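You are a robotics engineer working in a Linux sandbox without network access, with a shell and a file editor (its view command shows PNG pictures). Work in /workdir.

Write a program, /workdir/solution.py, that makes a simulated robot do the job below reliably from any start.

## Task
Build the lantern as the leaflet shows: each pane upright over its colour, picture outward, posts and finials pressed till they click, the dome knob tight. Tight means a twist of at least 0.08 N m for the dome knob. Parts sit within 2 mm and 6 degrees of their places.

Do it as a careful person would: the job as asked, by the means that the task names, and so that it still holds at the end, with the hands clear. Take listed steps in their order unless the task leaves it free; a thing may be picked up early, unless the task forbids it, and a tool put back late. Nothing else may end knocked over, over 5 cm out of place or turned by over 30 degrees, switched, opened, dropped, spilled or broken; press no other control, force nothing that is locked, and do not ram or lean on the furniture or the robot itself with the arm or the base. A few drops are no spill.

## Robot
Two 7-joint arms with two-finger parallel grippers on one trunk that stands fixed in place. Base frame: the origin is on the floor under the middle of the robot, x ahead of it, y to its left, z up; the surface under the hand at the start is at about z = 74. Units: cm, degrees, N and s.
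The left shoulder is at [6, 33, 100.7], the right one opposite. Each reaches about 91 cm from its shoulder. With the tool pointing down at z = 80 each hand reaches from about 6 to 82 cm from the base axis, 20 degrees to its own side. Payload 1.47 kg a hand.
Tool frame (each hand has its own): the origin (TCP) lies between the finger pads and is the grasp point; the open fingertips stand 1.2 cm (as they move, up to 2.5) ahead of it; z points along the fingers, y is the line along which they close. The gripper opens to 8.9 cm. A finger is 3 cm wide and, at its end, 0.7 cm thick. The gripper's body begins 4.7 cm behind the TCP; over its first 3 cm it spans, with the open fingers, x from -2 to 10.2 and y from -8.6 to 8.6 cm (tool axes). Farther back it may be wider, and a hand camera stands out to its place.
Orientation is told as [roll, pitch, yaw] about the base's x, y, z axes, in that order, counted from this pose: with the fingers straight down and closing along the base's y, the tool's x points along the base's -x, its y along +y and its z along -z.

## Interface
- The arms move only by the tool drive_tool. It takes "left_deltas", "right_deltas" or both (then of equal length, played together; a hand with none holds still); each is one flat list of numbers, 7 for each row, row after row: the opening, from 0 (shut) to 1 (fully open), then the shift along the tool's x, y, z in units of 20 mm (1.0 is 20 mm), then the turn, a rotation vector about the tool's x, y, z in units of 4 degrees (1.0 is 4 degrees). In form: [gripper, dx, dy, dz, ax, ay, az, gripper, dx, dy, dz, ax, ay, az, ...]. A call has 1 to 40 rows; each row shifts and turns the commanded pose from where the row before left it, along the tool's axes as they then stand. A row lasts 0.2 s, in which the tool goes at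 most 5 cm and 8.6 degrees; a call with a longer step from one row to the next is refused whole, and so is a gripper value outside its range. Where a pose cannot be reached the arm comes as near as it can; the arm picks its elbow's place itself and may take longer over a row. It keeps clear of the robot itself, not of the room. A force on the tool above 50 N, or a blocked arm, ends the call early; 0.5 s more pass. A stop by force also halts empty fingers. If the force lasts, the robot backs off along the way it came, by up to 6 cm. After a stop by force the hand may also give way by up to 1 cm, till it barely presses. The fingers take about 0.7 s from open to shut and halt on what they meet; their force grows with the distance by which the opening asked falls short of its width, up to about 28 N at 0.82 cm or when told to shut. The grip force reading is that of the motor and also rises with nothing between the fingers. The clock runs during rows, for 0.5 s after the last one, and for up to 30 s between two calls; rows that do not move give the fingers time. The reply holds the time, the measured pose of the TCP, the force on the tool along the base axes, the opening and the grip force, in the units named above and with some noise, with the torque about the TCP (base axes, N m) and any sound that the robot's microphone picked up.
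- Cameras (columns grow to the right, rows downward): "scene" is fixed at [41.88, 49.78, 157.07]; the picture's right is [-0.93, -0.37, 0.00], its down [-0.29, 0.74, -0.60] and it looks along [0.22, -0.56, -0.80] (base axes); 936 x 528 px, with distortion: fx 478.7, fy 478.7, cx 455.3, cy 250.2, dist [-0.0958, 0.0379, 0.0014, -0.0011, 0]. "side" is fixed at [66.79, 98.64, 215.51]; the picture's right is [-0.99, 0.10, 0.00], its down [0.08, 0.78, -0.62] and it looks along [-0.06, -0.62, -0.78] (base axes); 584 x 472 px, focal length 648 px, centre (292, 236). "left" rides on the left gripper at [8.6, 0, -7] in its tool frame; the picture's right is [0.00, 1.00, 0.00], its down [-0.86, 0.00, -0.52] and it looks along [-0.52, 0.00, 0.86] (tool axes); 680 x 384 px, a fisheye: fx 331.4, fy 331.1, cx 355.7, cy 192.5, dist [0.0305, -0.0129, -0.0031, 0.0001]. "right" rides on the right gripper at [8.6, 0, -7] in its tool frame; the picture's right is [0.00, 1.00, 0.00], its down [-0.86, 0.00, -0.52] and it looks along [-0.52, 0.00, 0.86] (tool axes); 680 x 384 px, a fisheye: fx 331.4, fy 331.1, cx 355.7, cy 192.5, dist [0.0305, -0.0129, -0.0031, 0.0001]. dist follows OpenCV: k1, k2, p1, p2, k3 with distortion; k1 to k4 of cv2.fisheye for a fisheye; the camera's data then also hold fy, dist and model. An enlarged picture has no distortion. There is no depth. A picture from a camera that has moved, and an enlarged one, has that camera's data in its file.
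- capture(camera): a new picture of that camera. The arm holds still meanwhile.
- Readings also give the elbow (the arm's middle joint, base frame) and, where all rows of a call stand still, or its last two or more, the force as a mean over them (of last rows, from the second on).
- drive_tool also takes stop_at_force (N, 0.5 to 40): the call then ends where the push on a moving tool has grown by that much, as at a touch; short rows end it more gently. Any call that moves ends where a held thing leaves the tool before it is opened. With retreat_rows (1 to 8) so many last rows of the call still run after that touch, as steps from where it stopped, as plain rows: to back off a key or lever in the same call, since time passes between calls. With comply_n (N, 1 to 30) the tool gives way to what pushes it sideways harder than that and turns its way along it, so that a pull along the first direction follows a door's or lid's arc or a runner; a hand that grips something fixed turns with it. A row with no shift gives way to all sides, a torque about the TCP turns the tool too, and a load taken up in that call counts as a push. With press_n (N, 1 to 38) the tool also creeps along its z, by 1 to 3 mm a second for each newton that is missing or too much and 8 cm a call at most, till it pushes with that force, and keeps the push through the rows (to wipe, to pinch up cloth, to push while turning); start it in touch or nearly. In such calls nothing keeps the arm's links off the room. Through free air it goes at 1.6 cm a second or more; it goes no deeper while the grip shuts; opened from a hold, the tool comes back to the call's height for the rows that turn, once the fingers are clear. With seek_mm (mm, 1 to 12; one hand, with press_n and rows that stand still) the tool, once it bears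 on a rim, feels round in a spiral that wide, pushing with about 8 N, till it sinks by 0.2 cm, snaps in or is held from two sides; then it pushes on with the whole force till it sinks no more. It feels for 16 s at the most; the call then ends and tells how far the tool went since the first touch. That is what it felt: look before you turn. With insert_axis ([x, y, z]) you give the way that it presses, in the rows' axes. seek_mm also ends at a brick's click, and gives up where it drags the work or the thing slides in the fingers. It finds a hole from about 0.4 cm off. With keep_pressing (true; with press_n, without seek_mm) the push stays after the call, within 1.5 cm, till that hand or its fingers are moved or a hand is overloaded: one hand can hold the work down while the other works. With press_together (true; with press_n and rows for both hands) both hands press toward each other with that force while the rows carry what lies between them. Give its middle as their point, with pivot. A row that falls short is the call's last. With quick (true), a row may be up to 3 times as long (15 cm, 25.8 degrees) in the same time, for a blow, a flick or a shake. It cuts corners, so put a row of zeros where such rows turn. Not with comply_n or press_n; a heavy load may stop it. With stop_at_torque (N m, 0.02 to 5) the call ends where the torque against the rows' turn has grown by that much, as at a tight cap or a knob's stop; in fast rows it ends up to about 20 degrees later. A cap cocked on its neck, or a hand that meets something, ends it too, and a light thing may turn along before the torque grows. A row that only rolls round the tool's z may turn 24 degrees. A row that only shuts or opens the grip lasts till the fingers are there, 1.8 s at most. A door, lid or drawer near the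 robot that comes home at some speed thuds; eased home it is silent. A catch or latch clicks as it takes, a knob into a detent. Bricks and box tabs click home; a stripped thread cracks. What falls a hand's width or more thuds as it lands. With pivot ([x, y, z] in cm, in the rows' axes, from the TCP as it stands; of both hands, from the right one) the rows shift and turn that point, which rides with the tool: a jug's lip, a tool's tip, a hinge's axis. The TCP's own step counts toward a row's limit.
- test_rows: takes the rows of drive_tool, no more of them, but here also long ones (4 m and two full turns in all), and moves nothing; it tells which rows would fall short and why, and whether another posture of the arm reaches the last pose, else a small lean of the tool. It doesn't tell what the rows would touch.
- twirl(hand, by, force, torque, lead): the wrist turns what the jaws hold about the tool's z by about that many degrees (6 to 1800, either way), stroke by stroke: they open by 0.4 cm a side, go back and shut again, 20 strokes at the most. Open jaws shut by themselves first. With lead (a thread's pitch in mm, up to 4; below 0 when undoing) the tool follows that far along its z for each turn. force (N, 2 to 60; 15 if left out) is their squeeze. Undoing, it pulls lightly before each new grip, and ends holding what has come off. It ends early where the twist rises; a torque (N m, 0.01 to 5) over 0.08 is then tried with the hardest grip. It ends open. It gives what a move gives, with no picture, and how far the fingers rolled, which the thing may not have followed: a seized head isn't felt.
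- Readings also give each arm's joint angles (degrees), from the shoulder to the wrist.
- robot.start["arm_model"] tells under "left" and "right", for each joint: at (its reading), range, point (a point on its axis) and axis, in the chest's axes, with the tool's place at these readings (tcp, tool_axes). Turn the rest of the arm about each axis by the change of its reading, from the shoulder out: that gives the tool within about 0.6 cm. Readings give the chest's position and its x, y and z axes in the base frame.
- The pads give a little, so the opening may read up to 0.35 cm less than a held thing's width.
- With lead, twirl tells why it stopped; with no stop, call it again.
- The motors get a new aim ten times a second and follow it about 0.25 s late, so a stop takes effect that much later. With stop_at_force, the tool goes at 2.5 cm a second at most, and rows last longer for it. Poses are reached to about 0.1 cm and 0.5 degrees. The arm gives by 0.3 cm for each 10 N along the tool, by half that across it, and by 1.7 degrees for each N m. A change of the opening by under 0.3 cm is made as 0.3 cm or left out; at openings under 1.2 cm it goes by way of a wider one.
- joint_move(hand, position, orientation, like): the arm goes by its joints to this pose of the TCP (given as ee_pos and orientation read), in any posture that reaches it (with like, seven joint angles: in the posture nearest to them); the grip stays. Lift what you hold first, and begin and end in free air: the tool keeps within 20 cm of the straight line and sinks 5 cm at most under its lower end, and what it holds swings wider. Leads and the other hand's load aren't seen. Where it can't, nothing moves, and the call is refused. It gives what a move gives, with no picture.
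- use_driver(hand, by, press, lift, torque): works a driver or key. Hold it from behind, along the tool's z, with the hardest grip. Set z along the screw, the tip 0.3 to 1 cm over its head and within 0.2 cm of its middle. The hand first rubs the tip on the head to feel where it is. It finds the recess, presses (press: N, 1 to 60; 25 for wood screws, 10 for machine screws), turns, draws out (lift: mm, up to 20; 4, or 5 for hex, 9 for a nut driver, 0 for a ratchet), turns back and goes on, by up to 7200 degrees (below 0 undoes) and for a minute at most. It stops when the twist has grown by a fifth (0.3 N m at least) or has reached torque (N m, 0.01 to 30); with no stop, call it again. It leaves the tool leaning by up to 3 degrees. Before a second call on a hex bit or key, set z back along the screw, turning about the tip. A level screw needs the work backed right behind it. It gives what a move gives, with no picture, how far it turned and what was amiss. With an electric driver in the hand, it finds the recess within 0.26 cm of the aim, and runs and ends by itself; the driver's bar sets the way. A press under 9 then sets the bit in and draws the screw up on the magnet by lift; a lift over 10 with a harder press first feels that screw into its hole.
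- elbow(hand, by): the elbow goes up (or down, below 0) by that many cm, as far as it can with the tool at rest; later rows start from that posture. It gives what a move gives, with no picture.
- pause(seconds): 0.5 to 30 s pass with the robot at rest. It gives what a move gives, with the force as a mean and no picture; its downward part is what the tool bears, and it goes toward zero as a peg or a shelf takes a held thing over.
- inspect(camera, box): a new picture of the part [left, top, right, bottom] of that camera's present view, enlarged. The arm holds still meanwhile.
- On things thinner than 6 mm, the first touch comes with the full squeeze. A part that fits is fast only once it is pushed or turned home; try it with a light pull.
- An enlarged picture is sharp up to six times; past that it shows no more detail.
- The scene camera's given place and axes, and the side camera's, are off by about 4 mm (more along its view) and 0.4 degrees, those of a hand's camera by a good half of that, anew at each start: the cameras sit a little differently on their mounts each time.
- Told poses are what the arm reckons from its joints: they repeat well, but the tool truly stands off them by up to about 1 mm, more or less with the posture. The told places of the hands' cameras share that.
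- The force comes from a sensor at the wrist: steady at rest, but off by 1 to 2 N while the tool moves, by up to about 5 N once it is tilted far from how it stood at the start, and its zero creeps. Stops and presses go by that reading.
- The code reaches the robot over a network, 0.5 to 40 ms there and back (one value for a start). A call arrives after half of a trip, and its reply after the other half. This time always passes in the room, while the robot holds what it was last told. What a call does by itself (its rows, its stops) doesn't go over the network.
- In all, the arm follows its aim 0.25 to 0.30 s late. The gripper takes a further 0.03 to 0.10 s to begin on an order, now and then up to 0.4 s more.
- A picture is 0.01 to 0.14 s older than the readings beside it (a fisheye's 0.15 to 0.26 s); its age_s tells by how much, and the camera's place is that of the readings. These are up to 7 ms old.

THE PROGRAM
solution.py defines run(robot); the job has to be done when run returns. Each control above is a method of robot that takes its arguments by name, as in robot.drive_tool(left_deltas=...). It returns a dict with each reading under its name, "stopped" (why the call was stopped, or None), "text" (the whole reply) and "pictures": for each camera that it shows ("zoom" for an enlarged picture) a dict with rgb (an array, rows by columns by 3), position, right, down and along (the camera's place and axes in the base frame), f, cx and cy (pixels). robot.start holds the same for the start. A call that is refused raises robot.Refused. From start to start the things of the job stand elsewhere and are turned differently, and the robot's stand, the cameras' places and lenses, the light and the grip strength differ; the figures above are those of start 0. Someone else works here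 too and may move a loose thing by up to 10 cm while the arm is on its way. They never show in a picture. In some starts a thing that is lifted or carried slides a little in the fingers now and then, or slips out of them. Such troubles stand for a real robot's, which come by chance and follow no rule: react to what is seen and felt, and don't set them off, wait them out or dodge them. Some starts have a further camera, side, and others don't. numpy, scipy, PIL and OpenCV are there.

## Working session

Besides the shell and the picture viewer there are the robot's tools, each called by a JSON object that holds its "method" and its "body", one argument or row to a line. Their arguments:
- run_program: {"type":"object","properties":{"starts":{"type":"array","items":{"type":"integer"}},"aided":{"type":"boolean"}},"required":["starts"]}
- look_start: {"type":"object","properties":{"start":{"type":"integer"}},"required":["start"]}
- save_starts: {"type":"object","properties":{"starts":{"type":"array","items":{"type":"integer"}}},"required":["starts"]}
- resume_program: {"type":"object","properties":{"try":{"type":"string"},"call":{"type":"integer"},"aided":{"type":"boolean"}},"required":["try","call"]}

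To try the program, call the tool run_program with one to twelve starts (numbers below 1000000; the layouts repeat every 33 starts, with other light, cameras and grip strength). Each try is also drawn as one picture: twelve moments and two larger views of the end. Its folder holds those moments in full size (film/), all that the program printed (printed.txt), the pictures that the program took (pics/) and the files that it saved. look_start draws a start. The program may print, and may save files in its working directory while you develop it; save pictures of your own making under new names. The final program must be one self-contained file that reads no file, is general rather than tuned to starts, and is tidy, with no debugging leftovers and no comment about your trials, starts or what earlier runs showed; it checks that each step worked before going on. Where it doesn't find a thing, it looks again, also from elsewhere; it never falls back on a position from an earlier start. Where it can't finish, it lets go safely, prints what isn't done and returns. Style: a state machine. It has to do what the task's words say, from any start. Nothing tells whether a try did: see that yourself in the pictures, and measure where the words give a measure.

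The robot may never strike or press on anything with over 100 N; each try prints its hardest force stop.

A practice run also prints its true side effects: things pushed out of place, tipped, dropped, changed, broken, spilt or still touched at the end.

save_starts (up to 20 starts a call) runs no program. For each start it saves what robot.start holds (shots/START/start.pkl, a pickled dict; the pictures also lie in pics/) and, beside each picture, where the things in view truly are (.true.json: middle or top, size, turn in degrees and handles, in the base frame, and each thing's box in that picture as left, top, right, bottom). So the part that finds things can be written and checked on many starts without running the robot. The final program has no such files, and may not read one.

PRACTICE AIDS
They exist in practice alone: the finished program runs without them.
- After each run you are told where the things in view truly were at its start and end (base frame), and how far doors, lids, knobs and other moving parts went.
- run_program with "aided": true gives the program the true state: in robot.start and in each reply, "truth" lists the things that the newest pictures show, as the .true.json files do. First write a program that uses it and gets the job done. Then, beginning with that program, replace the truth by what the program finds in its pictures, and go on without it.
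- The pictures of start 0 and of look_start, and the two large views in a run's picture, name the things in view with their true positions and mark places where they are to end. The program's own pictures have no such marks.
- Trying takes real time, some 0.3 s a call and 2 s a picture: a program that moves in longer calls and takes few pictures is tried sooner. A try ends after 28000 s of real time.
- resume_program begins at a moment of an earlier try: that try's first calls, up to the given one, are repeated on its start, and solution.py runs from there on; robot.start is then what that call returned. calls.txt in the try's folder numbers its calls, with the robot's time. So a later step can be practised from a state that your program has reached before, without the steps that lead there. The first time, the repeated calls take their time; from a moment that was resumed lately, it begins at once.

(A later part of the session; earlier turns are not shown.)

```bash
cd /workdir; cat dev/src/10_arm.py dev/src/60_pilot.py
```

```text
# ---------------------------------------------------------------------------------------------
# The arms
# ---------------------------------------------------------------------------------------------

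TOOL_DOWN = np.diag([-1.0, 1.0, -1.0])
FULL_OPENING = 8.9
SEEN_BOXES = 9
GIVE = 0.01  # cm that a feeling hand moves aside for each N that pushes it sideways
LENS = frame(np.column_stack([Y, [-0.8558, 0, -0.5173], [-0.5173, 0, 0.8558]]), (8.57, 0, -7.1))


def aimed(turn, lean=0.0):
    """A rotation of the tool, pointing down. Below 0 it leans to the side of its camera."""
    return spin(Z * turn) @ spin(Y * lean) @ TOOL_DOWN


def fingertip(opening):
    """How far ahead of the TCP the fingertips stand."""
    return float(np.sqrt(5.5 ** 2 - (opening / 2 - 0.9) ** 2) - 3.0)


def gripper(opening):
    """The gripper as boxes in the tool frame. Its camera sees the first SEEN_BOXES of them."""
    tip, half = fingertip(opening), opening / 2
    finger = [(1.5, 0.0, 0.7, -3.9, 0.0), (0.75, 0.7, 1.35, -3.9, -0.8),
              (1.3, 0.2, 2.6, -5.8, -3.7), (1.3, 2.0, 5.2, -10.5, -5.3)]
    boxes = [box((-x, side * (half + inner), tip + back), (x, side * (half + outer), tip + front))
             for x, inner, outer, back, front in finger for side in (-1, 1)]
    boxes += [column(2.6, 5.2, -8.0, -4.7), column(3.75, 5.2, -19.0, -8.0),
              column(5.0, 5.0, -30.0, -19.0), box((-5.5, -1.6, -12.2), (-3.2, 1.6, -7.8)),
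              box((7.3, -2.2, -10.2), (11.1, 2.2, -6.2)), box((3.7, -1.0, -13.0), (8.0, 1.0, -9.0))]
    return np.array(boxes)


class Chain:
    """Kinematics of one arm, from the model that the robot gives."""

    def __init__(self, model, chest):
        self.at = np.array(model["at"])
        self.range = np.array(model["range"])
        self.points = apply(chest, model["point"])
        self.axes = unit(np.array(model["axis"]) @ chest[:3, :3].T)
        tool = np.array(model["tool_axes"]).T
        self.tool = chest @ frame(axes(tool[:, 1], tool[:, 2]), model["tcp"])
        shoulder, elbow, wrist = self.points[[0, 3, 5]]
        self.shoulder = shoulder
        self.roll_sense = np.sign(self.axes[6] @ self.tool[:3, 2])
        self.length = norm(elbow - shoulder) + norm(wrist - elbow)
        local = apply(inv(self.tool), wrist)
        self.wrist_back, self.wrist_aside = -local[2], norm(local[:2])

    def forward(self, joints):
        """The tool's pose, and a point and the direction of every joint's axis."""
        pose, points, directions = np.eye(4), [], []
        for point, axis, change in zip(self.points, self.axes, joints - self.at):
            points.append(apply(pose, point))
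            directions.append(pose[:3, :3] @ axis)
            rotation = spin(axis * change)
            pose = pose @ frame(rotation, point - rotation @ point)
        return pose @ self.tool, np.array(points), np.array(directions)

    def solve(self, goal, joints):
        """The joint angles next to the given ones that reach the goal, or None."""
        for _ in range(25):
            pose, points, directions = self.forward(joints)
            error = np.r_[(goal[:3, 3] - pose[:3, 3]) / 25,
                          np.radians(spin_of(goal[:3, :3] @ pose[:3, :3].T))]
            if norm(error) < 0.004:
                return joints
            jacobian = np.vstack([np.cross(directions, pose[:3, 3] - points).T / 25, directions.T])
            step = jacobian.T @ np.linalg.solve(jacobian @ jacobian.T + 0.002 * np.eye(6), error)
            joints = joints + np.degrees(step) / max(1.0, np.abs(step).max() / 0.3)
        return None

    def follow(self, poses, joints):
        """The joint angles on the way through these poses, as far as they can be foreseen. There
        are none if a pose is out of reach."""
        postures = []
        for pose in poses[::-3][::-1]:
            joints = self.solve(pose, joints)
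            if joints is None:
                return []
            postures.append(joints)
        return postures

    def wrist_boxes(self, postures, doubt):
        """The room that the wrist takes on a way through these postures. From where it is straight,
        to within the doubt in degrees, it may swing out to any side."""
        boxes, straightest = [], np.minimum.accumulate(np.array(postures)[:, 5])
        for joints, bend in zip(postures, straightest):
            tool, points, directions = self.forward(joints)
            forearm = frame(axes(directions[5], points[3] - points[5]), points[5])
            boxes.append(forearm @ column(5.0, 7.0, -5.0, 15.0))
            if bend < doubt:
                boxes.append(tool @ column(12.5, 12.5, -30.0, -19.0))
        return np.array(boxes)

    def within_reach(self, pose):
        """The pose, drawn toward the shoulder if the arm is too short for it."""
        inward = unit(flat(self.shoulder - pose[:3, 3]))
        for _ in range(8):
            pose = moved(pose, inward * max(0.0, 1.5 - self.slack(pose)))
        return pose

    def slack(self, pose):
        """How many cm the arm has to spare in length with the tool at this pose."""
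        back = pose[:3, 3] - self.wrist_back * pose[:3, 2] - self.shoulder
        along = back @ pose[:3, 2]
        across = norm(back - along * pose[:3, 2]) - self.wrist_aside
        return self.length - float(np.hypot(along, across))

    def effort(self, *poses):
        """How awkward these poses are: with the arm stretched or folded, or the wrist near the
        end of its roll or bent back."""
        slack, *_, folded = sorted(self.slack(pose) for pose in poses * 2)
        if slack < 1.5 or folded > 43:
            return np.inf
        elbow = apply(inv(poses[0]), self.shoulder * (1, 1.35, 1.2)) + Z * self.wrist_back
        return (ramp(slack, 6, 1.5) - 0.02 * slack + 5 * ramp(folded, 31, 43)
                + 1.5 * ramp(abs(heading(elbow)), 45, 0) + 8 * ramp(angle(elbow, -Z), 95, 160))


def blend(start, goal, extra_roll=0.0, shift=4.0, turn=7.5):
    """Poses from start to goal in even steps: a straight line, the shortest tilt, and a roll."""
    tilt = arc(start[:3, 2], goal[:3, 2])
    roll = spin_of((spin(tilt) @ start[:3, :3]).T @ goal[:3, :3])[2] + extra_roll
    way = goal[:3, 3] - start[:3, 3]
    count = max(1, int(np.ceil(max(norm(way) / shift, np.hypot(norm(tilt), roll) / turn) - 1e-6)))
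    return [frame(spin(tilt * k) @ start[:3, :3] @ spin(Z * roll * k), start[:3, 3] + way * k)
            for k in np.arange(1, count + 1) / count]


def thinned(poses, count):
    """At most so many of the poses, evenly spread and with the last."""
    return poses[::-1 - len(poses) // count][::-1]


def leeway(pose):
    """The pose, after a roll to each side that an arm at the end of its range cannot make."""
    return [nudged(pose, (0, 0, 0, 0, 0, roll)) for roll in (-6, 6, 0)]


class Link:
    """The calls to the robot, with the newest readings and a count of the clicks heard."""

    def __init__(self, robot):
        self.robot = robot
        self.readings = dict(robot.start)
        self.clicks = 0

    def call(self, name, **arguments):
        try:
            reply = getattr(self.robot, name)(**arguments)
        except self.robot.Refused as refusal:
            raise Trouble(f"{name} was refused: {refusal}") from None
        if "t" in reply:
            self.readings = reply
        self.clicks += any(sound in str(reply.get("heard")) for sound in ("snap", "click"))
        return reply


class Hand:
    """One arm with its gripper and camera, and the part that it holds."""

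    def __init__(self, link, name):
        self.link, self.name = link, name
        self.side = 1 if name == "left" else -1
        start = link.readings
        chest = frame(np.array(start["chest axes"]).T, start["chest position"])
        self.chain = Chain(link.robot.start["arm_model"][name], chest)
        self.camera = link.call("capture", camera=name)["pictures"][name]
        self.mount, self.gain = np.eye(4), np.ones(3)
        self.opening = self.width
        self.part, self.hold, self.held_width = None, None, 0.0
        self.zero = np.zeros(3)
        self.parked = False

    def reading(self, key):
        return self.link.readings[f"{self.name}_{key}"]

    @property
    def pose(self):
        turn = Rotation.from_euler("xyz", self.reading("orientation"), degrees=True).as_matrix()
        return frame(turn @ TOOL_DOWN, self.reading("ee_pos"))

    @property
    def joints(self):
        return np.array(self.reading("joint angles"))

    @property
    def wound_up(self):
        """Whether the wrist is bent back or a joint before it is near the end of its twist."""
        return self.joints[5] < 0 or np.abs(self.joints[:5:2]).max() > 160

    @property
    def width(self):
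        return self.reading("finger_gap")

    @property
    def body(self):
        """The boxes of the gripper, as wide as it is told to be, in the tool frame."""
        return gripper(self.width if self.part else self.opening)

    @property
    def load(self):
        """The boxes of the part that it holds, in the tool frame."""
        return self.hold @ self.part.shape.boxes if self.part else NO_BOXES

    @property
    def force(self):
        """The force on the tool since it was last tared."""
        mean = self.link.readings.get(f"{self.name}_mean force", self.reading("force"))
        return np.array(mean) - self.zero

    def tare(self):
        self.zero = self.zero + self.force

    def rows(self, poses):
        """The argument of drive_tool or test_rows that leads through these poses."""
        values = []
        for before, after in zip(poses, poses[1:]):
            step = inv(before) @ after
            values += [min(self.opening / FULL_OPENING, 1.0), *(step[:3, 3] / 2),
                       *(spin_of(step[:3, :3]) / 4)]
        return {f"{self.name}_deltas": [round(float(value), 6) for value in values]}

    def can_follow(self, poses):
        """Asks the robot whether the arm can go through these poses from where it is."""
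        with contextlib.suppress(Trouble):
            reply = self.link.call("test_rows", **self.rows([self.pose, *poses]))
            return "fall short" not in reply["text"]
        return False

    def drive(self, poses, rest=2, **options):
        """Goes through the poses and rests for some rows. Tells why it stopped early, if it did."""
        poses = [self.pose, *poses]
        poses += poses[-1:] * rest
        for first in range(0, len(poses) - 1, 40):
            reply = self.link.call("drive_tool", **self.rows(poses[first:first + 41]), **options)
            if self.part:
                self.part.pose = self.pose @ self.hold
                if self.width < self.held_width / 2:
                    part, self.part = self.part, None
                    raise Trouble(f"the {part.shape.name} slipped out of the fingers")
            if reply["stopped"]:
                return reply["stopped"]
        return None

    def swing(self, postures):
        """Goes by the joints through these postures."""
        for joints in postures:
            goal = self.chain.forward(joints)[0]
            turn = Rotation.from_matrix(goal[:3, :3] @ TOOL_DOWN).as_euler("xyz", degrees=True)
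            self.link.call("joint_move", hand=self.name, position=goal[:3, 3].tolist(),
                           orientation=turn.tolist(), like=joints.tolist())

    def shift(self, way, step=2.0, **options):
        return self.drive(blend(self.pose, moved(self.pose, way), shift=step), **options)

    def grip(self, opening):
        self.opening = opening
        self.drive([], rest=4)

    def let_go(self, opening, distance):
        """Opens the fingers and backs off along them."""
        self.part = None
        self.grip(min(opening, FULL_OPENING))
        self.drive(blend(self.pose, backed(self.pose, distance), shift=1.2), rest=4)

    def settle(self, goal, tolerance=0.04):
        """Makes a short move in free air, and corrects what error is left of it."""
        for _ in range(4):
            error = inv(goal) @ self.pose
            if norm(error[:3, 3]) < tolerance and norm(spin_of(error[:3, :3])) < 7 * tolerance:
                return
            if self.drive(blend(self.pose, goal, shift=0.5, turn=2.0), rest=3, stop_at_force=10):
                raise Trouble(f"the {self.name} hand has met something")
        if norm(goal[:3, 3] - self.pose[:3, 3]) > tolerance + 0.2:
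            raise Trouble(f"the {self.name} hand falls short of its goal")

    def feel_down(self, depth, limit, step=0.12):
        """Goes down step by step, giving way to the sides, till it is so deep, pushes with the
        limit or hears a click. Tells how much of the depth is left."""
        floor, clicks = self.pose[2, 3] - depth, self.link.clicks
        for _ in range(60):
            left, push = self.pose[2, 3] - floor, max(self.force[2], 0.0)
            if left < 0.04 or push > limit or self.link.clicks > clicks:
                break
            down = min(step, left + 0.02) + min(0.012 * push, 0.02 * (limit - push))
            guard = {"stop_at_force": limit + 2} if step > 0.25 else {}
            if self.shift(GIVE * flat(self.force) - Z * down, step=0.5, **guard) and not guard:
                break
        return self.pose[2, 3] - floor

    def ease(self):
        """Backs off upward till the tool no longer pushes."""
        for _ in range(6):
            if self.force[2] < 1.0:
                return
            self.shift(GIVE * flat(self.force) + Z * (0.04 * self.force[2] + 0.02))


# ---------------------------------------------------------------------------------------------
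# Moving through free space
# ---------------------------------------------------------------------------------------------

SAG = 2.4  # how far a part may slide down in the fingers on its way
BERTH = 40.0  # how far to the side of the lantern a hand is parked
PARKED_JOINTS = [-15, -48, 0, 133, 24, 87, 107]

# Turn and lean of the tool, and the place of its camera, for pictures of the whole table.
OVERVIEWS = {
    "right": [(0, -8, (24, -24, 116)), (180, 36, (52, -24, 118)), (180, 36, (52, -2, 118))],
    "left": [(0, -8, (24, 0, 116)), (0, -8, (20, 16, 108)), (0, -8, (24, 30, 116)),
             (180, 36, (52, 22, 118))],
}


def looking(rotation, target, distance):
    """The pose at which the tool has this rotation and its camera looks at the target."""
    camera = rotation @ LENS[:3]
    return frame(rotation, target - distance * camera[:, 2] - camera[:, 3])


def easiest(options):
    """The options, each a cost and some values, without the impossible ones, the cheapest first."""
    ranked = sorted(options, key=lambda option: option[0])
    return [option[1:] for option in ranked if np.isfinite(option[0])]


class Pilot:
    """Takes the hands from place to place. While one works, the other is parked and looks on."""

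    def __init__(self, link, bench):
        self.bench = bench
        self.hands = [Hand(link, "right"), Hand(link, "left")]
        self.berth = BERTH

    @property
    def holder(self):
        """The hand that holds a part, if one does."""
        return next((hand for hand in self.hands if hand.part), None)

    def other(self, hand):
        return self.hands[hand is self.hands[0]]

    def in_the_way(self, hand):
        """The boxes of the other hand, unless it is or can be parked."""
        other = self.other(hand)
        return other.pose @ other.body if other.part else NO_BOXES

    def arcs(self, start, goal, body, load, things):
        """Ways across, each as its two ends and how far it bends aside. An empty hand goes over
        everything. A load is kept low and taken round things, so that it cannot fall far."""
        bench, body = self.bench, np.concatenate([body, load])
        ceiling = bench.ceiling(things) + SAG * bool(len(load))
        low = [(bench.mat_top + SAG + rise, 0, bend) for rise in (1.2, 4, 8) if len(load)
               for bend in (0, 0.2, -0.2, 0.45, -0.45)]
        high = [(ceiling + 1, 0, 0), (ceiling + 1, 7, 0), (ceiling + 5, 14, 0)]
        for height, inward, bend in low + high:
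            yield [moved(pose, Z * max(0.0, height - heights(pose @ body)[0]) - X * inward)
                   for pose in (start, goal)], bend

    def routes(self, hand, start, joints, goals, body, load, things, boxes=NO_BOXES):
        """Ways up, across and down to the first of the goals that are free of the things and the
        boxes, each with the joint angles at the last of the goals."""
        chain, obstacles, goal = hand.chain, np.concatenate([boxes_of(things), boxes]), goals[0]
        solids, doubt = np.concatenate([obstacles, self.bench.supports]), 0 if hand.part else 8
        for ends, bend in self.arcs(start, goal, body, load, things):
            ends = [chain.within_reach(pose) for pose in ends]
            legs = blend(start, ends[0], shift=1.0) + blend(ends[1], goal, shift=1.0)
            if clearance(swept(legs, np.concatenate([body, load])), obstacles) < 0.1:
                continue
            up, down = blend(start, ends[0]), blend(ends[1], goal)
            postures = chain.follow(up + blend(*ends) + down, joints)
            rolled = postures[-1][6] if postures else np.inf
            for _, roll in sorted((abs(rolled + roll), roll) for roll in (-360, 0, 360)):
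                if abs(rolled + roll) > 205:
                    break
                over = blend(*ends, roll * chain.roll_sense, shift=2.5 if len(load) else 4.0)
                aside = bend * np.cross(Z, ends[1][:3, 3] - ends[0][:3, 3])
                over = [chain.within_reach(moved(pose, aside * np.sin(np.pi * (k + 1) / len(over))))
                        for k, pose in enumerate(over)]
                sagged = swept([moved(pose, -Z * SAG) for pose in over], load)
                if clearance(np.concatenate([swept(over, body), sagged]), obstacles) < 0.8:
                    continue
                postures = chain.follow(up + over + down + goals[1:], joints)[len(up) // 3:]
                if postures and clearance(chain.wrist_boxes(postures, doubt), solids) > 0.1 * doubt:
                    yield up + up[-1:] + over + over[-1:] + down, postures[-1]

    def follow(self, hand, way):
        hand.parked = False
        if hand.drive(way, rest=4):
            raise Trouble(f"the {hand.name} hand was stopped on its way")
        hand.settle(way[-1], 0.3)

    def fly(self, hand, goal, then=()):
        """Takes the hand to the goal, by a way from which it can go on through further poses.
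        Tells whether there was such a way."""
        for way, _ in self.routes(hand, hand.pose, hand.joints, [goal, *then], hand.body,
                                  hand.load, self.bench.known(hand.part), self.in_the_way(hand)):
            if hand.can_follow([*thinned(way, 36), *then]):
                self.follow(hand, way)
                return True
        return False

    def travel(self, hand, goal, then):
        self.park(self.other(hand))
        if not self.fly(hand, goal, then):
            raise Trouble(f"the {hand.name} hand finds no way")

    def perch(self, hand):
        """The place of the hand's camera when it is parked, and the point that it looks at."""
        base = self.bench.base.pose
        x, y = (54.0, 0.0) if base is None else base[:2, 3]
        return np.array([max(x - 26, 28), y + self.berth * hand.side, 116]), (x, y, 85)

    def park(self, hand):
        """Takes an empty hand out of the way, to where its camera sees the lantern."""
        if hand.part or hand.parked:
            return
        eye, target = self.perch(hand)
        goal = hand.chain.within_reach(frame(axes(Z, target - eye), eye) @ inv(LENS))
        hand.opening = FULL_OPENING
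        if not self.fly(hand, goal) or np.abs(hand.joints - PARKED_JOINTS).max() > 70:
            self.unwind(hand)
            if not self.fly(hand, goal):
                raise Trouble(f"the {hand.name} hand finds no way aside")
        hand.parked = True

    def unwind(self, hand):
        """Takes the hand up and, once the arm has room for it, swings it to its usual posture."""
        obstacles = np.concatenate([boxes_of(self.bench.known()), self.in_the_way(hand)])
        for _ in range(6):
            postures = np.linspace(hand.joints, PARKED_JOINTS, 25)
            boxes = swept([hand.chain.forward(joints)[0] for joints in postures], hand.body)
            if heights(boxes)[0] > self.bench.mat_top + 12 and clearance(boxes, obstacles) > 2.9:
                hand.swing(postures[6::6])
                return
            hand.drive(blend(hand.pose, hand.chain.within_reach(moved(hand.pose, 5 * Z))))

    def rise(self, hand):
        """Takes the hand straight up till it is clear of everything."""
        hand.ease()
        obstacles = boxes_of([self.bench.table, *self.bench.known(hand.part)])
        for _ in range(8):
            if clearance(hand.pose @ np.concatenate([hand.body, hand.load]), obstacles) > 1.5:
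                return
            higher = hand.chain.within_reach(moved(hand.pose, 2 * Z))
            hand.drive(blend(hand.pose, higher, shift=1.0))

    def overview(self, hand, shift):
        """Pictures of the table on the hand's side, from places that are so far off the usual."""
        self.park(self.other(hand))
        hand.opening = 0.0
        return [snap(hand) for turn, lean, eye in OVERVIEWS[hand.name]
                if self.fly(hand, looking(aimed(turn, lean), eye + shift, 0))]

    def both_views(self, hand, points):
        """Enlarged pictures of the points by this hand's camera and by the other one's."""
        views = [zoom(one, points) for one in (hand, self.other(hand))]
        for view, one in zip(views, (self.other(hand), hand)):
            view.fingers = np.concatenate([view.fingers, one.pose @ one.body])
        return views

    def circle_round(self, hand, thing):
        """Enlarged pictures of a thing, with the tool turned four ways."""
        poses = [looking(spin(Y * -lean) @ aimed(turn), thing.middle, 27) for turn, lean
                 in ((180, 30), (90 * hand.side, 15), (0, 0), (-90 * hand.side, 15))]
        return [zoom(hand, thing.corners, 0.8) for pose in poses
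                if self.fly(hand, hand.chain.within_reach(pose))]

    def close_views(self, thing, margin):
        """Enlarged pictures of a thing and so many cm around it, each from another direction."""
        hand = min(self.hands, key=lambda hand: norm(hand.chain.shoulder - thing.middle)
                   + 12 * hand.parked)
        self.park(self.other(hand))
        hand.opening = FULL_OPENING
        obstacles, blockers = boxes_of(self.bench.known()), self.bench.blockers(thing)
        options = []
        for turn, lean, distance in itertools.product(range(0, 360, 30), (0, -20, 20), (24, 30)):
            pose = looking(aimed(turn, lean), thing.middle, distance)
            eye = apply(pose, LENS[:3, 3])
            cost = (hand.chain.effort(pose) + 0.1 * distance + 0.02 * abs(lean)
                    + 0.003 * norm(spin_of(pose[:3, :3].T @ hand.pose[:3, :3]))
                    + 8 * hidden(eye, (thing.corners + thing.middle) / 2, blockers).mean())
            options.append((cost, pose, eye - thing.middle))
        directions = []
        for pose, direction in easiest(options):
            if (all(angle(direction, other) > 38 for other in directions)
                    and clearance(pose @ hand.body, obstacles) > 1.5 and self.fly(hand, pose)):
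                directions.append(direction)
                yield zoom(hand, thing.corners, margin)
```

```bash
cd /workdir; cat dev/src/65_plan.py
```

```text
# ---------------------------------------------------------------------------------------------
# Choosing how to grip a part and where to put it
# ---------------------------------------------------------------------------------------------

APPROACH = 6.0  # how far back from its grip a hand looks at a part
HOVER = 3.5  # how far over the lantern a part is first measured in the fingers
STANDING_LEAN = 69  # the lean of the tool that sets a part on its foot


@dataclass
class Handling:
    """How a kind of part is gripped and joined."""

    waist: float  # the height on the part at which the pads hold it
    floor: float  # the height on the part down to which the fingertips may go
    turns: range  # the headings that the tool may have on it
    enter: float  # its height over its seat when it meets the lantern
    proof: float  # its height over its seat when it has surely gone in
    rest: float  # its height over its seat when it is let go
    fastened: bool = False  # whether it is pressed or screwed home after that


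HANDLING = {
    TEA_LIGHT.name: Handling(1.7, 0.75, ANY_TURN, 1.0, 0.65, 0.4),
    POST.name: Handling(8.2, 6.3, range(0, 360, 90), 0.9, 0.45, 0.1, True),
    PANE.name: Handling(8.2, 6.3, range(90, 360, 180), 10.0, 9.2, 0.0),
    ROOF.name: Handling(4.3, 3.35, ANY_TURN, 0.8, 0.35, 0.0),
    FINIAL.name: Handling(1.2, 0.3, ANY_TURN, 0.8, 0.45, 0.2, True),
    KNOB.name: Handling(1.4, 0.6, ANY_TURN, 1.0, 0.75, 0.6, True),
}


@dataclass
class Grasp:
    """A way to hold a part: its pose in the tool frame, and the fingers' gap on and around it."""

    hold: np.ndarray
    width: float
    opening: float
    cost: float
    flush: bool = False  # whether the fingertips have to be right on the ground
    least: float = np.inf  # the gap that is left if the part turns as the fingers close


class Aim(Enum):
    JOIN = auto()
    SET_DOWN = auto()
    OFFER = auto()
    PUSH = auto()


@dataclass
class Job:
    """One part to be taken to a goal by one hand: to a seat, to a place on the mat or in a rack,
    to where the other hand takes it over, or along the mat into the open."""

    hand: Hand
    part: Thing
    grasp: Grasp
    aim: Aim
    goal: np.ndarray
    seat: np.ndarray
    way: list = ()  # the poses that lead the empty hand to the part

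    @property
    def heights(self):
        """How high over its goal the part is at the end, and when it arrives."""
        how = HANDLING[self.part.shape.name]
        return {Aim.JOIN: (how.rest, how.enter + HOVER),
                Aim.SET_DOWN: (0.0, HOVER + 1.0)}.get(self.aim, (0.0, 0.0))

    def tool(self, height):
        """The tool's pose with the part so high over its goal."""
        return moved(self.goal, Z * height) @ inv(self.grasp.hold)


def hold_at(rotation, point, contact):
    """The hold in which the tool has this rotation on the part, whose point is at the contact."""
    return frame(rotation.T, contact) @ turned(0, -point)


def top_grasps(shape, leans=(0, -10, 10, -20, 20, -30, 30, -40, 40)):
    """Grasps from above on an upright part."""
    how = HANDLING[shape.name]
    for turn, lean, offset in itertools.product(how.turns, leans, (0.0, 0.7)):
        cos, sin, _ = level(abs(lean))
        depth = (how.waist - how.floor - (1.5 - offset) * sin) / cos
        if depth > 0.4 and (lean or not offset):
            contact = (-np.sign(lean) * offset, 0, fingertip(shape.width) - depth)
            yield Grasp(hold_at(aimed(turn, lean), Z * how.waist, contact), shape.width,
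                        shape.width + 1.6, 0.12 * abs(lean) + 0.5 * (lean > 0) + offset)


def pressing_grasps(shape):
    """Ways to set the shut fingertips on a part's top."""
    for turn, lean in itertools.product(ANY_TURN, (0, -10, 10, -20, 20, -30, 30)):
        contact = (-np.sign(lean) * 1.0, 0.35, fingertip(0.0))
        yield Grasp(hold_at(aimed(turn, lean), Z * heights(shape.boxes)[1], contact), 0.0, 0.0,
                    0.2 * abs(lean))


def side_grasps(shape, turns, tilts, offsets):
    """Grasps on a round part that lies with its x axis down. The fingers close across it or, by
    the turn, more or less along it. A tilt is a roll about the tool's x and a slant about its y."""
    rim = np.array([(0, side * radius, z) for z, radius in shape.profile for side in (-1, 1)]
                   + [Z * heights(shape.boxes)[1]])
    for turn, (roll, slant), offset, play in itertools.product(turns, tilts, offsets, (1.4, 0.7)):
        square = aimed(180, 90) @ spin(Z * turn)
        width = np.ptp(rim @ square[:, 1])
        ends = [rim[along > along.max() - 0.03].mean(0)
                for along in np.outer((1, -1), rim @ square[:, 1])]
        rotation = square @ spin(X * roll) @ spin(Y * -slant)
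        down, skew = rotation[0], abs((ends[0] - ends[1]) @ square[:, 0])
        corner = 1.5 * abs(down[0]) - offset * down[0] + (width + play + 1.4) / 2 * abs(down[1])
        deepest = (shape.width / 2 - 0.12 - corner) / down[2]
        for depth in {deepest, min(deepest, 0.35), min(deepest, 0.2)}:
            if depth > 0.19 and abs(offset) + skew / 2 < 1.35:
                hold = hold_at(rotation, np.mean(ends, 0), (offset, 0, fingertip(width) - depth))
                cost = (0.05 * (abs(roll) + abs(slant)) + 0.5 * abs(offset) + 1.2 / depth
                        - 0.7 * play + 1.5 * (turn % 180 > 0) + 2 * skew)
                yield Grasp(hold, width, width + play, cost, least=shape.width)


@functools.cache
def standing_grasps(shape):
    """The grasps on a lying round part that can set it on its foot."""
    tilts = [(0, 0), (0, 10), (0, 20), (-10, 0), (10, 0)]
    return [grasp for grasp in side_grasps(shape, [0], tilts, [-0.6]) if grasp.cost < 5.0]


def flank_grasp(turn, lean, waist, width, beyond, play, cost):
    """A grasp across a part's axis, with a corner of the fingertips so far beyond that axis."""
    cos, sin, _ = level(lean).round(6)
    depth = (beyond - 0.8 * abs(cos)) / abs(sin)
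    contact = (0.7 * np.sign(cos * sin), 0, fingertip(width) - depth)
    return Grasp(hold_at(aimed(turn, lean), Z * waist, contact), width, width + play, cost,
                 beyond < 0.1)


def fallen_post_grasps():
    for turn, side, lean, waist, beyond, play in itertools.product(
            SIDES.values(), (1, -1), range(50, 131, 20), (9.2, 8.0, 6.5, 4.5, 2.5, 0.9),
            (0.65, 0.35), (1.6, 0.8)):
        cost = 5.9 + 0.02 * abs(lean - 70) + 0.3 * abs(8.0 - waist) - 2 * beyond - play
        yield flank_grasp(turn, side * lean, waist, POST.width, beyond, play, cost)


def fallen_pane_grasps():
    """Grasps from edge to edge, and by the faces from any side."""
    for turn, lean, waist, beyond in itertools.product(
            (0, 180), (90, -90, 65, -65, 115, -115), np.linspace(1.5, 8.4, 5), (0.9, 0.45, 0.05)):
        cost = 3.9 + 0.3 * abs(waist - 4.95) + 0.01 * abs(abs(lean) - 90) / beyond - beyond
        yield flank_grasp(turn, lean, waist, 8.5, beyond, FULL_OPENING - 8.5, cost)
    for turn, lean, inset in itertools.product((90, 270), range(0, 360, 20), (3.2, 1.6)):
        for point in pane_ring(inset)[::2]:
            hold = hold_at(aimed(turn, lean), point, Z * fingertip(PANE.width))
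            if clearance(hold @ PANE.boxes, gripper(PANE.width)[SEEN_BOXES - 1:]) > 1.2:
                yield Grasp(hold, PANE.width, PANE.width + 1.6, 4.2 - 0.7 * inset)


@functools.cache
def grasps_on(shape, fallen):
    """The ways to grip a part that is upright or one that is not."""
    if shape.profile and fallen:
        tilts = [(-10, 0), (10, 0), *((0, slant) for slant in range(-60, 61, 15))]
        return list(side_grasps(shape, range(0, 360, 15), tilts, (0.0, -1.0, 1.0)))
    more = {POST: fallen_post_grasps, PANE: fallen_pane_grasps}.get(shape)
    return [*top_grasps(shape), *(more() if more and fallen else ())]


def grasps_of(part):
    """The ways to grip a part as it stands or lies, but not from below."""
    grasps = grasps_on(part.shape, part.lies if part.shape.profile else part.fallen)
    return [grasp for grasp in grasps if part.pose[2, :3] @ grasp.hold[2, :3] < 0.1]


def pushing_grasps(part, turn, ground):
    """Ways to set the shut fingertips on the ground behind a part that is to go to this heading,
    or on the raised half of a pane that leans."""
    way, foot, shut = level(turn), flat(part.middle) + Z * ground, gripper(0.0)
    foot = next(spot for spot in foot - np.outer(np.arange(1.5, 15, 0.25), way)
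                if clearance(turned(turn, spot) @ column(0.7, 1.5, 0, 15)[None], part.boxes) > 0.4)
    leans = (0, -12, 12, -21, 21, -30, 30)
    for side, aside, lean in itertools.product(SIDES.values(), (0, -1, 1), leans):
        narrow, raised = side % 180 == 0, 0.1 + 1.5 * level(abs(lean))[1]
        tip = apply(turned(turn, foot), (-0.8 * narrow, aside, raised))
        tool = backed(frame(aimed(turn + side, lean), tip), fingertip(0.0))
        before, after = (clearance(pose @ shut, part.boxes) for pose in (tool, moved(tool, way)))
        if before > 0.1 > after:
            yield Grasp(inv(tool) @ part.pose, 0.0, 0.0, 0.05 * abs(lean) + abs(aside) + narrow)
    if part.shape is PANE and part.middle[2] > ground + 0.6:
        rise = part.pose[:3, :3] @ unit(part.pose[2, :3] * (0, 1, 1))
        for side, lean, far in itertools.product(ANY_TURN, (0, -15, 15, -30, 30), (0.5, 2.5)):
            tip = part.middle + far * rise + Z * 1.0
            tool = backed(frame(aimed(side, lean), tip), fingertip(0.0))
            yield Grasp(inv(tool) @ part.pose, 0.0, 0.0, 0.05 * abs(lean) + 3.5 - far)


class Planner:
    """Finds grasps and goals that the arms reach and that leave the gripper room."""

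    def __init__(self, pilot, bench):
        self.pilot, self.bench = pilot, bench
        self.doubt = 0.0
        self.dice = np.random.default_rng(0)

    def effort(self, hand, tool, rise):
        """How awkward it is to work at this pose. After failures, doubt varies the choice."""
        apart = norm(apply(tool, -20 * Z) - self.pilot.perch(self.pilot.other(hand))[0])
        return (hand.chain.effort(tool, backed(tool, APPROACH), moved(tool, Z * rise))
                + 6 * ramp(apart, 30, 16) + 0.4 * hand.parked + self.doubt * self.dice.random())

    def lift(self, part):
        """How far a part has to be lifted to come free."""
        if self.pilot.holder:
            return 0.0
        others = boxes_of(self.bench.known(part))
        return next((rise for rise in np.arange(1.5, 16, 0.5)
                     if clearance(turned(0, Z * rise) @ part.boxes, others) > 0.6), 1.5)

    def has_room(self, grasp, tool, rise, obstacles, supports, margin):
        """Whether the open gripper can come and go, and the shut one rise, at this pose."""
        opened, shut = gripper(grasp.opening), gripper(grasp.width)
        if clearance(tool @ np.concatenate([opened, shut]), supports) < 0.08:
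            return False
        boxes = [swept([backed(tool, back) for back in np.linspace(0, APPROACH, 4)], opened),
                 swept([moved(tool, Z * up) for up in np.linspace(0, rise, 3)], shut)]
        return clearance(np.concatenate(boxes), obstacles) > margin

    def grips(self, part, grasps, margin):
        """The hands and grasps with which the part is or can be gripped, the best first."""
        bench, holder, lift = self.bench, self.pilot.holder, self.lift(part)
        supports = [bench.table, bench.mat] + [bench.host] * bench.is_on_lantern(part)
        obstacles, supports = boxes_of(bench.known(part, *supports)), boxes_of(supports)
        if holder:
            opening = min(holder.width + 1.4, FULL_OPENING)
            yield holder, Grasp(holder.hold, holder.width, opening, 0.0)
            obstacles = np.concatenate([obstacles, holder.pose @ holder.body])
        tools = [part.pose @ inv(grasp.hold) for grasp in grasps]
        options = [(grasp.cost + self.effort(hand, tool, lift), hand, grasp, tool)
                   for hand in self.pilot.hands if hand is not holder
                   for grasp, tool in zip(grasps, tools)]
        blind = []
        for hand, grasp, tool in easiest(options):
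            if self.has_room(grasp, tool, lift, obstacles, supports, margin):
                if grasp.opening and bench.is_hidden(part, backed(tool, APPROACH)):
                    blind.append((hand, grasp))
                else:
                    yield hand, grasp
        yield from blind

    def placings(self, hand, part, grasp, aim, goals, margin):
        """Jobs for those of the goals, each a cost, a pose and a seat, that the hand can get to."""
        bench, options = self.bench, []
        supports = [bench.table, bench.mat] + [bench.host] * (aim is Aim.JOIN)
        obstacles, supports = boxes_of(bench.known(part, *supports)), boxes_of(supports)
        loose = boxes_of(bench.known(part, *bench.members))
        for cost, goal, seat in goals:
            job = Job(hand, part, grasp, aim, goal, seat)
            low, high = job.heights
            options.append((cost + self.effort(hand, job.tool(low), high - low), job, low, high))
        for job, low, high in easiest(options):
            if (self.has_room(grasp, job.tool(low), high - low, obstacles, supports, margin)
                    and (aim is not Aim.JOIN or clearance(job.goal @ part.shape.boxes, loose) > 0)):
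                yield job

    def rehearse(self, job):
        """Finds ways for the job, and asks the robot whether the arm can go them."""
        hand, part, grasp, pilot = job.hand, job.part, job.grasp, self.pilot
        pilot.park(pilot.other(hand))
        grip, (low, high) = part.pose @ inv(grasp.hold), job.heights
        ways = [([], hand.joints)] if hand.part else pilot.routes(
            hand, hand.pose, hand.joints, [backed(grip, APPROACH), grip], gripper(grasp.opening),
            NO_BOXES, self.bench.known(), pilot.in_the_way(hand))
        for job.way, joints in ways:
            onward = pilot.routes(hand, moved(grip, Z * self.lift(part)), joints,
                                  [job.tool(high), job.tool(low)], gripper(grasp.width),
                                  grasp.hold @ part.shape.boxes, self.bench.known(part))
            for way, _ in [([], joints)] if job.aim is Aim.PUSH else itertools.islice(onward, 3):
                poses = thinned(job.way, 16) + leeway(grip)
                if not pilot.other(hand).part:
                    poses += thinned(way, 16) + leeway(job.tool(low))
                if hand.can_follow(poses):
                    return True
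        return False

    def plan(self, part, aim, grasps, goals, patience=None):
        """The best job that takes the part to one of goals(hand, grasp), or None. A part that is
        held changes hands only to be built in."""
        grasps = [] if self.pilot.holder and aim is not Aim.JOIN else list(grasps)
        for margin in (0.8, 0.25 / (1 + 2 * self.doubt)):
            for hand, grasp in itertools.islice(self.grips(part, grasps, margin), patience):
                jobs = self.placings(hand, part, grasp, aim, goals(hand, grasp), margin)
                for job in itertools.islice(jobs, 2):
                    if self.rehearse(job):
                        return job
        return None

    def joining(self, part):
        """A job that builds the part in, best so that both cameras see it well, from two sides."""
        def goals(hand, grasp):
            for seat in seats:
                pose = self.bench.seat_pose(seat)
                over = moved(pose, Z * (HANDLING[part.shape.name].enter + 1.2))
                eye = apply(over @ inv(grasp.hold), LENS[:3, 3])
                alike = abs(unit(flat(eye - pose[:3, 3])) @ unit((26, 40 * hand.side, 0)))
                yield alike + 3 * hidden(eye, over[None, :3, 3], blockers)[0], pose, seat

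        if part.shape.profile and part.lies and not self.pilot.holder:
            return None
        blockers = self.bench.blockers(part)
        for seats in self.bench.free_seats(part):
            job = self.plan(part, Aim.JOIN, grasps_of(part), goals)
            if job:
                return job
        return None

    def standing_up(self, part):
        """A job that sets a round part that lies on its foot, with the tool nearly level."""
        def goals(hand, grasp):
            for turn in (90, 105, 120, 135, 150):
                rotation = aimed(turn * hand.side, STANDING_LEAN) @ grasp.hold[:3, :3]
                for cost, spot in spots if angle(rotation[:, 2], Z) < 26 else ():
                    yield cost + 0.02 * abs(turn - 110), resting(part.shape, rotation, spot), None

        if not (part.shape.profile and (part.lies or self.pilot.holder)):
            return None
        spots = self.bench.free_spots(part)
        return self.plan(part, Aim.SET_DOWN, standing_grasps(part.shape), goals, 8)

    def offering(self, part):
        """A job that holds a fallen part out for the other hand to take it from above. That should
        be the hand that is nearer to the lantern."""
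        def goals(hand, grasp):
            taker, body = self.pilot.other(hand), inv(grasp.hold) @ gripper(grasp.width)
            takes = [inv(take.hold) for take in top_grasps(part.shape, [0]) if hand is giver
                     and clearance(inv(take.hold) @ gripper(take.opening), body) > 0.8]
            if not takes:
                return
            for middle, tilt, turn in itertools.product(middles, (0, 25, 50), ANY_TURN):
                rotation = spin(X * tilt * hand.side) @ spin(Z * turn)
                pose = frame(rotation, middle - rotation @ part.shape.middle)
                pointing = flat(rotation @ grasp.hold[2, :3])
                if not is_at(part, pose, 4.0, 30):
                    yield (min(self.effort(taker, pose @ take, 0.0) for take in takes) + 0.02 * tilt
                           + 0.05 * angle(pointing, Y * taker.side) + 0.1 * middle[2]), pose, None

        bench = self.bench
        if not (part.fallen or self.pilot.holder):
            return None
        room, obstacles = box((-6, -6, -8), (6, 6, 6))[None], boxes_of(bench.known(part))
        grid = itertools.product((38, 45), (-7, 0, 7), bench.mat_top + np.array((13, 17, 22)))
        middles = [np.array(one) for one in grid if clearance(turned(0, one) @ room, obstacles) > 0]
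        seat = bench.seat_pose(bench.free_seats(part)[-1][0])[:3, 3]
        for giver in sorted(self.pilot.hands, key=lambda hand: -norm(hand.chain.shoulder - seat)):
            job = self.plan(part, Aim.OFFER, grasps_of(part), goals)
            if job:
                return job
        return None

    def moving(self, part):
        """A job that takes a part to where both hands reach it and have room. It is laid down flat
        or else as it was picked up."""
        bench, shape = self.bench, part.shape
        obstacles, spots = boxes_of(bench.known(part)), bench.free_spots(part)
        goals = [(0.1 * pose[0, 3] - 10, pose, None) for pose in bench.slots(part) if shape is PANE]
        for rotation, extra in ((settled(part.pose), 0.0), (part.pose[:3, :3], 0.4)):
            for (cost, spot), turn in itertools.product(spots, range(0, 360, 60)):
                pose = resting(shape, spin(Z * turn) @ rotation, spot + Z * extra)
                if ((shape is not PANE or abs(rotation[2, 0]) > 0.7)
                        and clearance(pose @ shape.boxes, obstacles) > 1.0):
                    laid = Thing(shape, pose)
                    bench.tidy(laid)
                    goals.append((cost + 8 * extra + 6 * self.hemmed_in(part, laid), pose, None))
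        wanted = grown(boxes_of(other for other in bench.known(part) if other in bench.step), 3.0)
        goals = [(cost, pose, seat) for cost, pose, seat in goals
                 if self.pilot.holder or gap(pose, part.pose) > 3
                 and (part in bench.step or clearance(pose @ shape.boxes, wanted) > 2.9)]
        return self.plan(part, Aim.SET_DOWN, grasps_of(part), lambda hand, grasp: goals, 8)

    def pushing(self, part, anywhere=False):
        """A job that pushes a part that cannot be gripped, to where it has room or to anywhere."""
        bench, shape, options = self.bench, part.shape, []
        things = boxes_of(bench.known(part))
        obstacles = np.concatenate([things, bench.mat.boxes])
        contact = min(0.0, clearance(part.boxes, obstacles)) - 0.1 - 0.1 * self.doubt
        inland = np.maximum(np.abs(part.middle - bench.mat.middle), (13, 33.5, 0))
        ground = max(bench.ground(part.middle), heights(part.boxes)[0])
        rotation = settled(part.pose)
        for turn in range(0, 360, 15) if not self.pilot.holder else ():
            slant = abs(wrap(turn - heading(rotation[:, 1]), 90)) * (not shape.profile)
            for length in (2, 4, 6, 9, 12, 15, 18, 20, 22, 24):
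                way = blend(part.pose, moved(part.pose, length * level(turn)), shift=1.0)
                spot = flat(apply(way[-1], shape.middle))
                if (clearance(swept(way, shape.boxes), obstacles) < contact
                        or (np.abs(spot - bench.mat.middle) > inland)[:2].any()):
                    break
                laid = Thing(shape, resting(shape, rotation, spot + Z * bench.ground(spot)))
                bench.tidy(laid)
                room = clearance(laid.boxes, things)
                if anywhere:
                    options.append((self.dice.random() + (room < 0), turn, way))
                elif room > 0 and not self.hemmed_in(part, laid):
                    options.append((0.1 * (length + spot[0]) - room + 0.05 * slant, turn, way))
                    if room > 2.9:
                        break
        for turn, way in easiest(options):
            grasps = (grasp for grasp in pushing_grasps(part, turn, ground)
                      if clearance(swept(way, inv(grasp.hold) @ gripper(0.0)), things) > 0.3)
            job = self.plan(part, Aim.PUSH, grasps, lambda hand, grasp: [(0.0, way[-1], None)], 2)
            if job:
                return job
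        return None

    def next_job(self, part, fumbled):
        """The job that takes the part farthest toward its seat or, if that has gone wrong, the one
        that best leads to a new grip. A part whose turn has not come is only set out ready."""
        means = [self.joining, self.standing_up, self.offering, self.moving]
        if part not in self.bench.step:
            means = [self.standing_up, self.moving]
        elif fumbled:
            means.reverse()
        return next(filter(None, (plan(part) for plan in (*means, self.pushing))), None)

    def hemmed_in(self, part, laid):
        """Whether there would be no good grip on a part that is so laid. A round part has to have
        one beside the finished lantern."""
        bench, shape = self.bench, part.shape
        things = bench.known(part)
        grasps = (grasp for grasp in grasps_on(shape, laid.fallen) if grasp.cost < 3.9)
        if shape.profile:
            built_in = bench.roof, *bench.posts, *bench.panes.values()
            things = [bench.finished, *bench.known(part, *built_in)]
            grasps = standing_grasps(shape) if laid.lies else top_grasps(shape, (0, -10))
        obstacles = boxes_of(things)
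        tools = ((grasp, laid.pose @ inv(grasp.hold)) for grasp in grasps
                 if laid.pose[2, :3] @ grasp.hold[2, :3] < -0.7)
        return not any(max(hand.chain.slack(tool) for hand in self.pilot.hands) > 4
                       and self.has_room(grasp, tool, 1.5, obstacles, bench.supports, 1.0)
                       for grasp, tool in tools)
```

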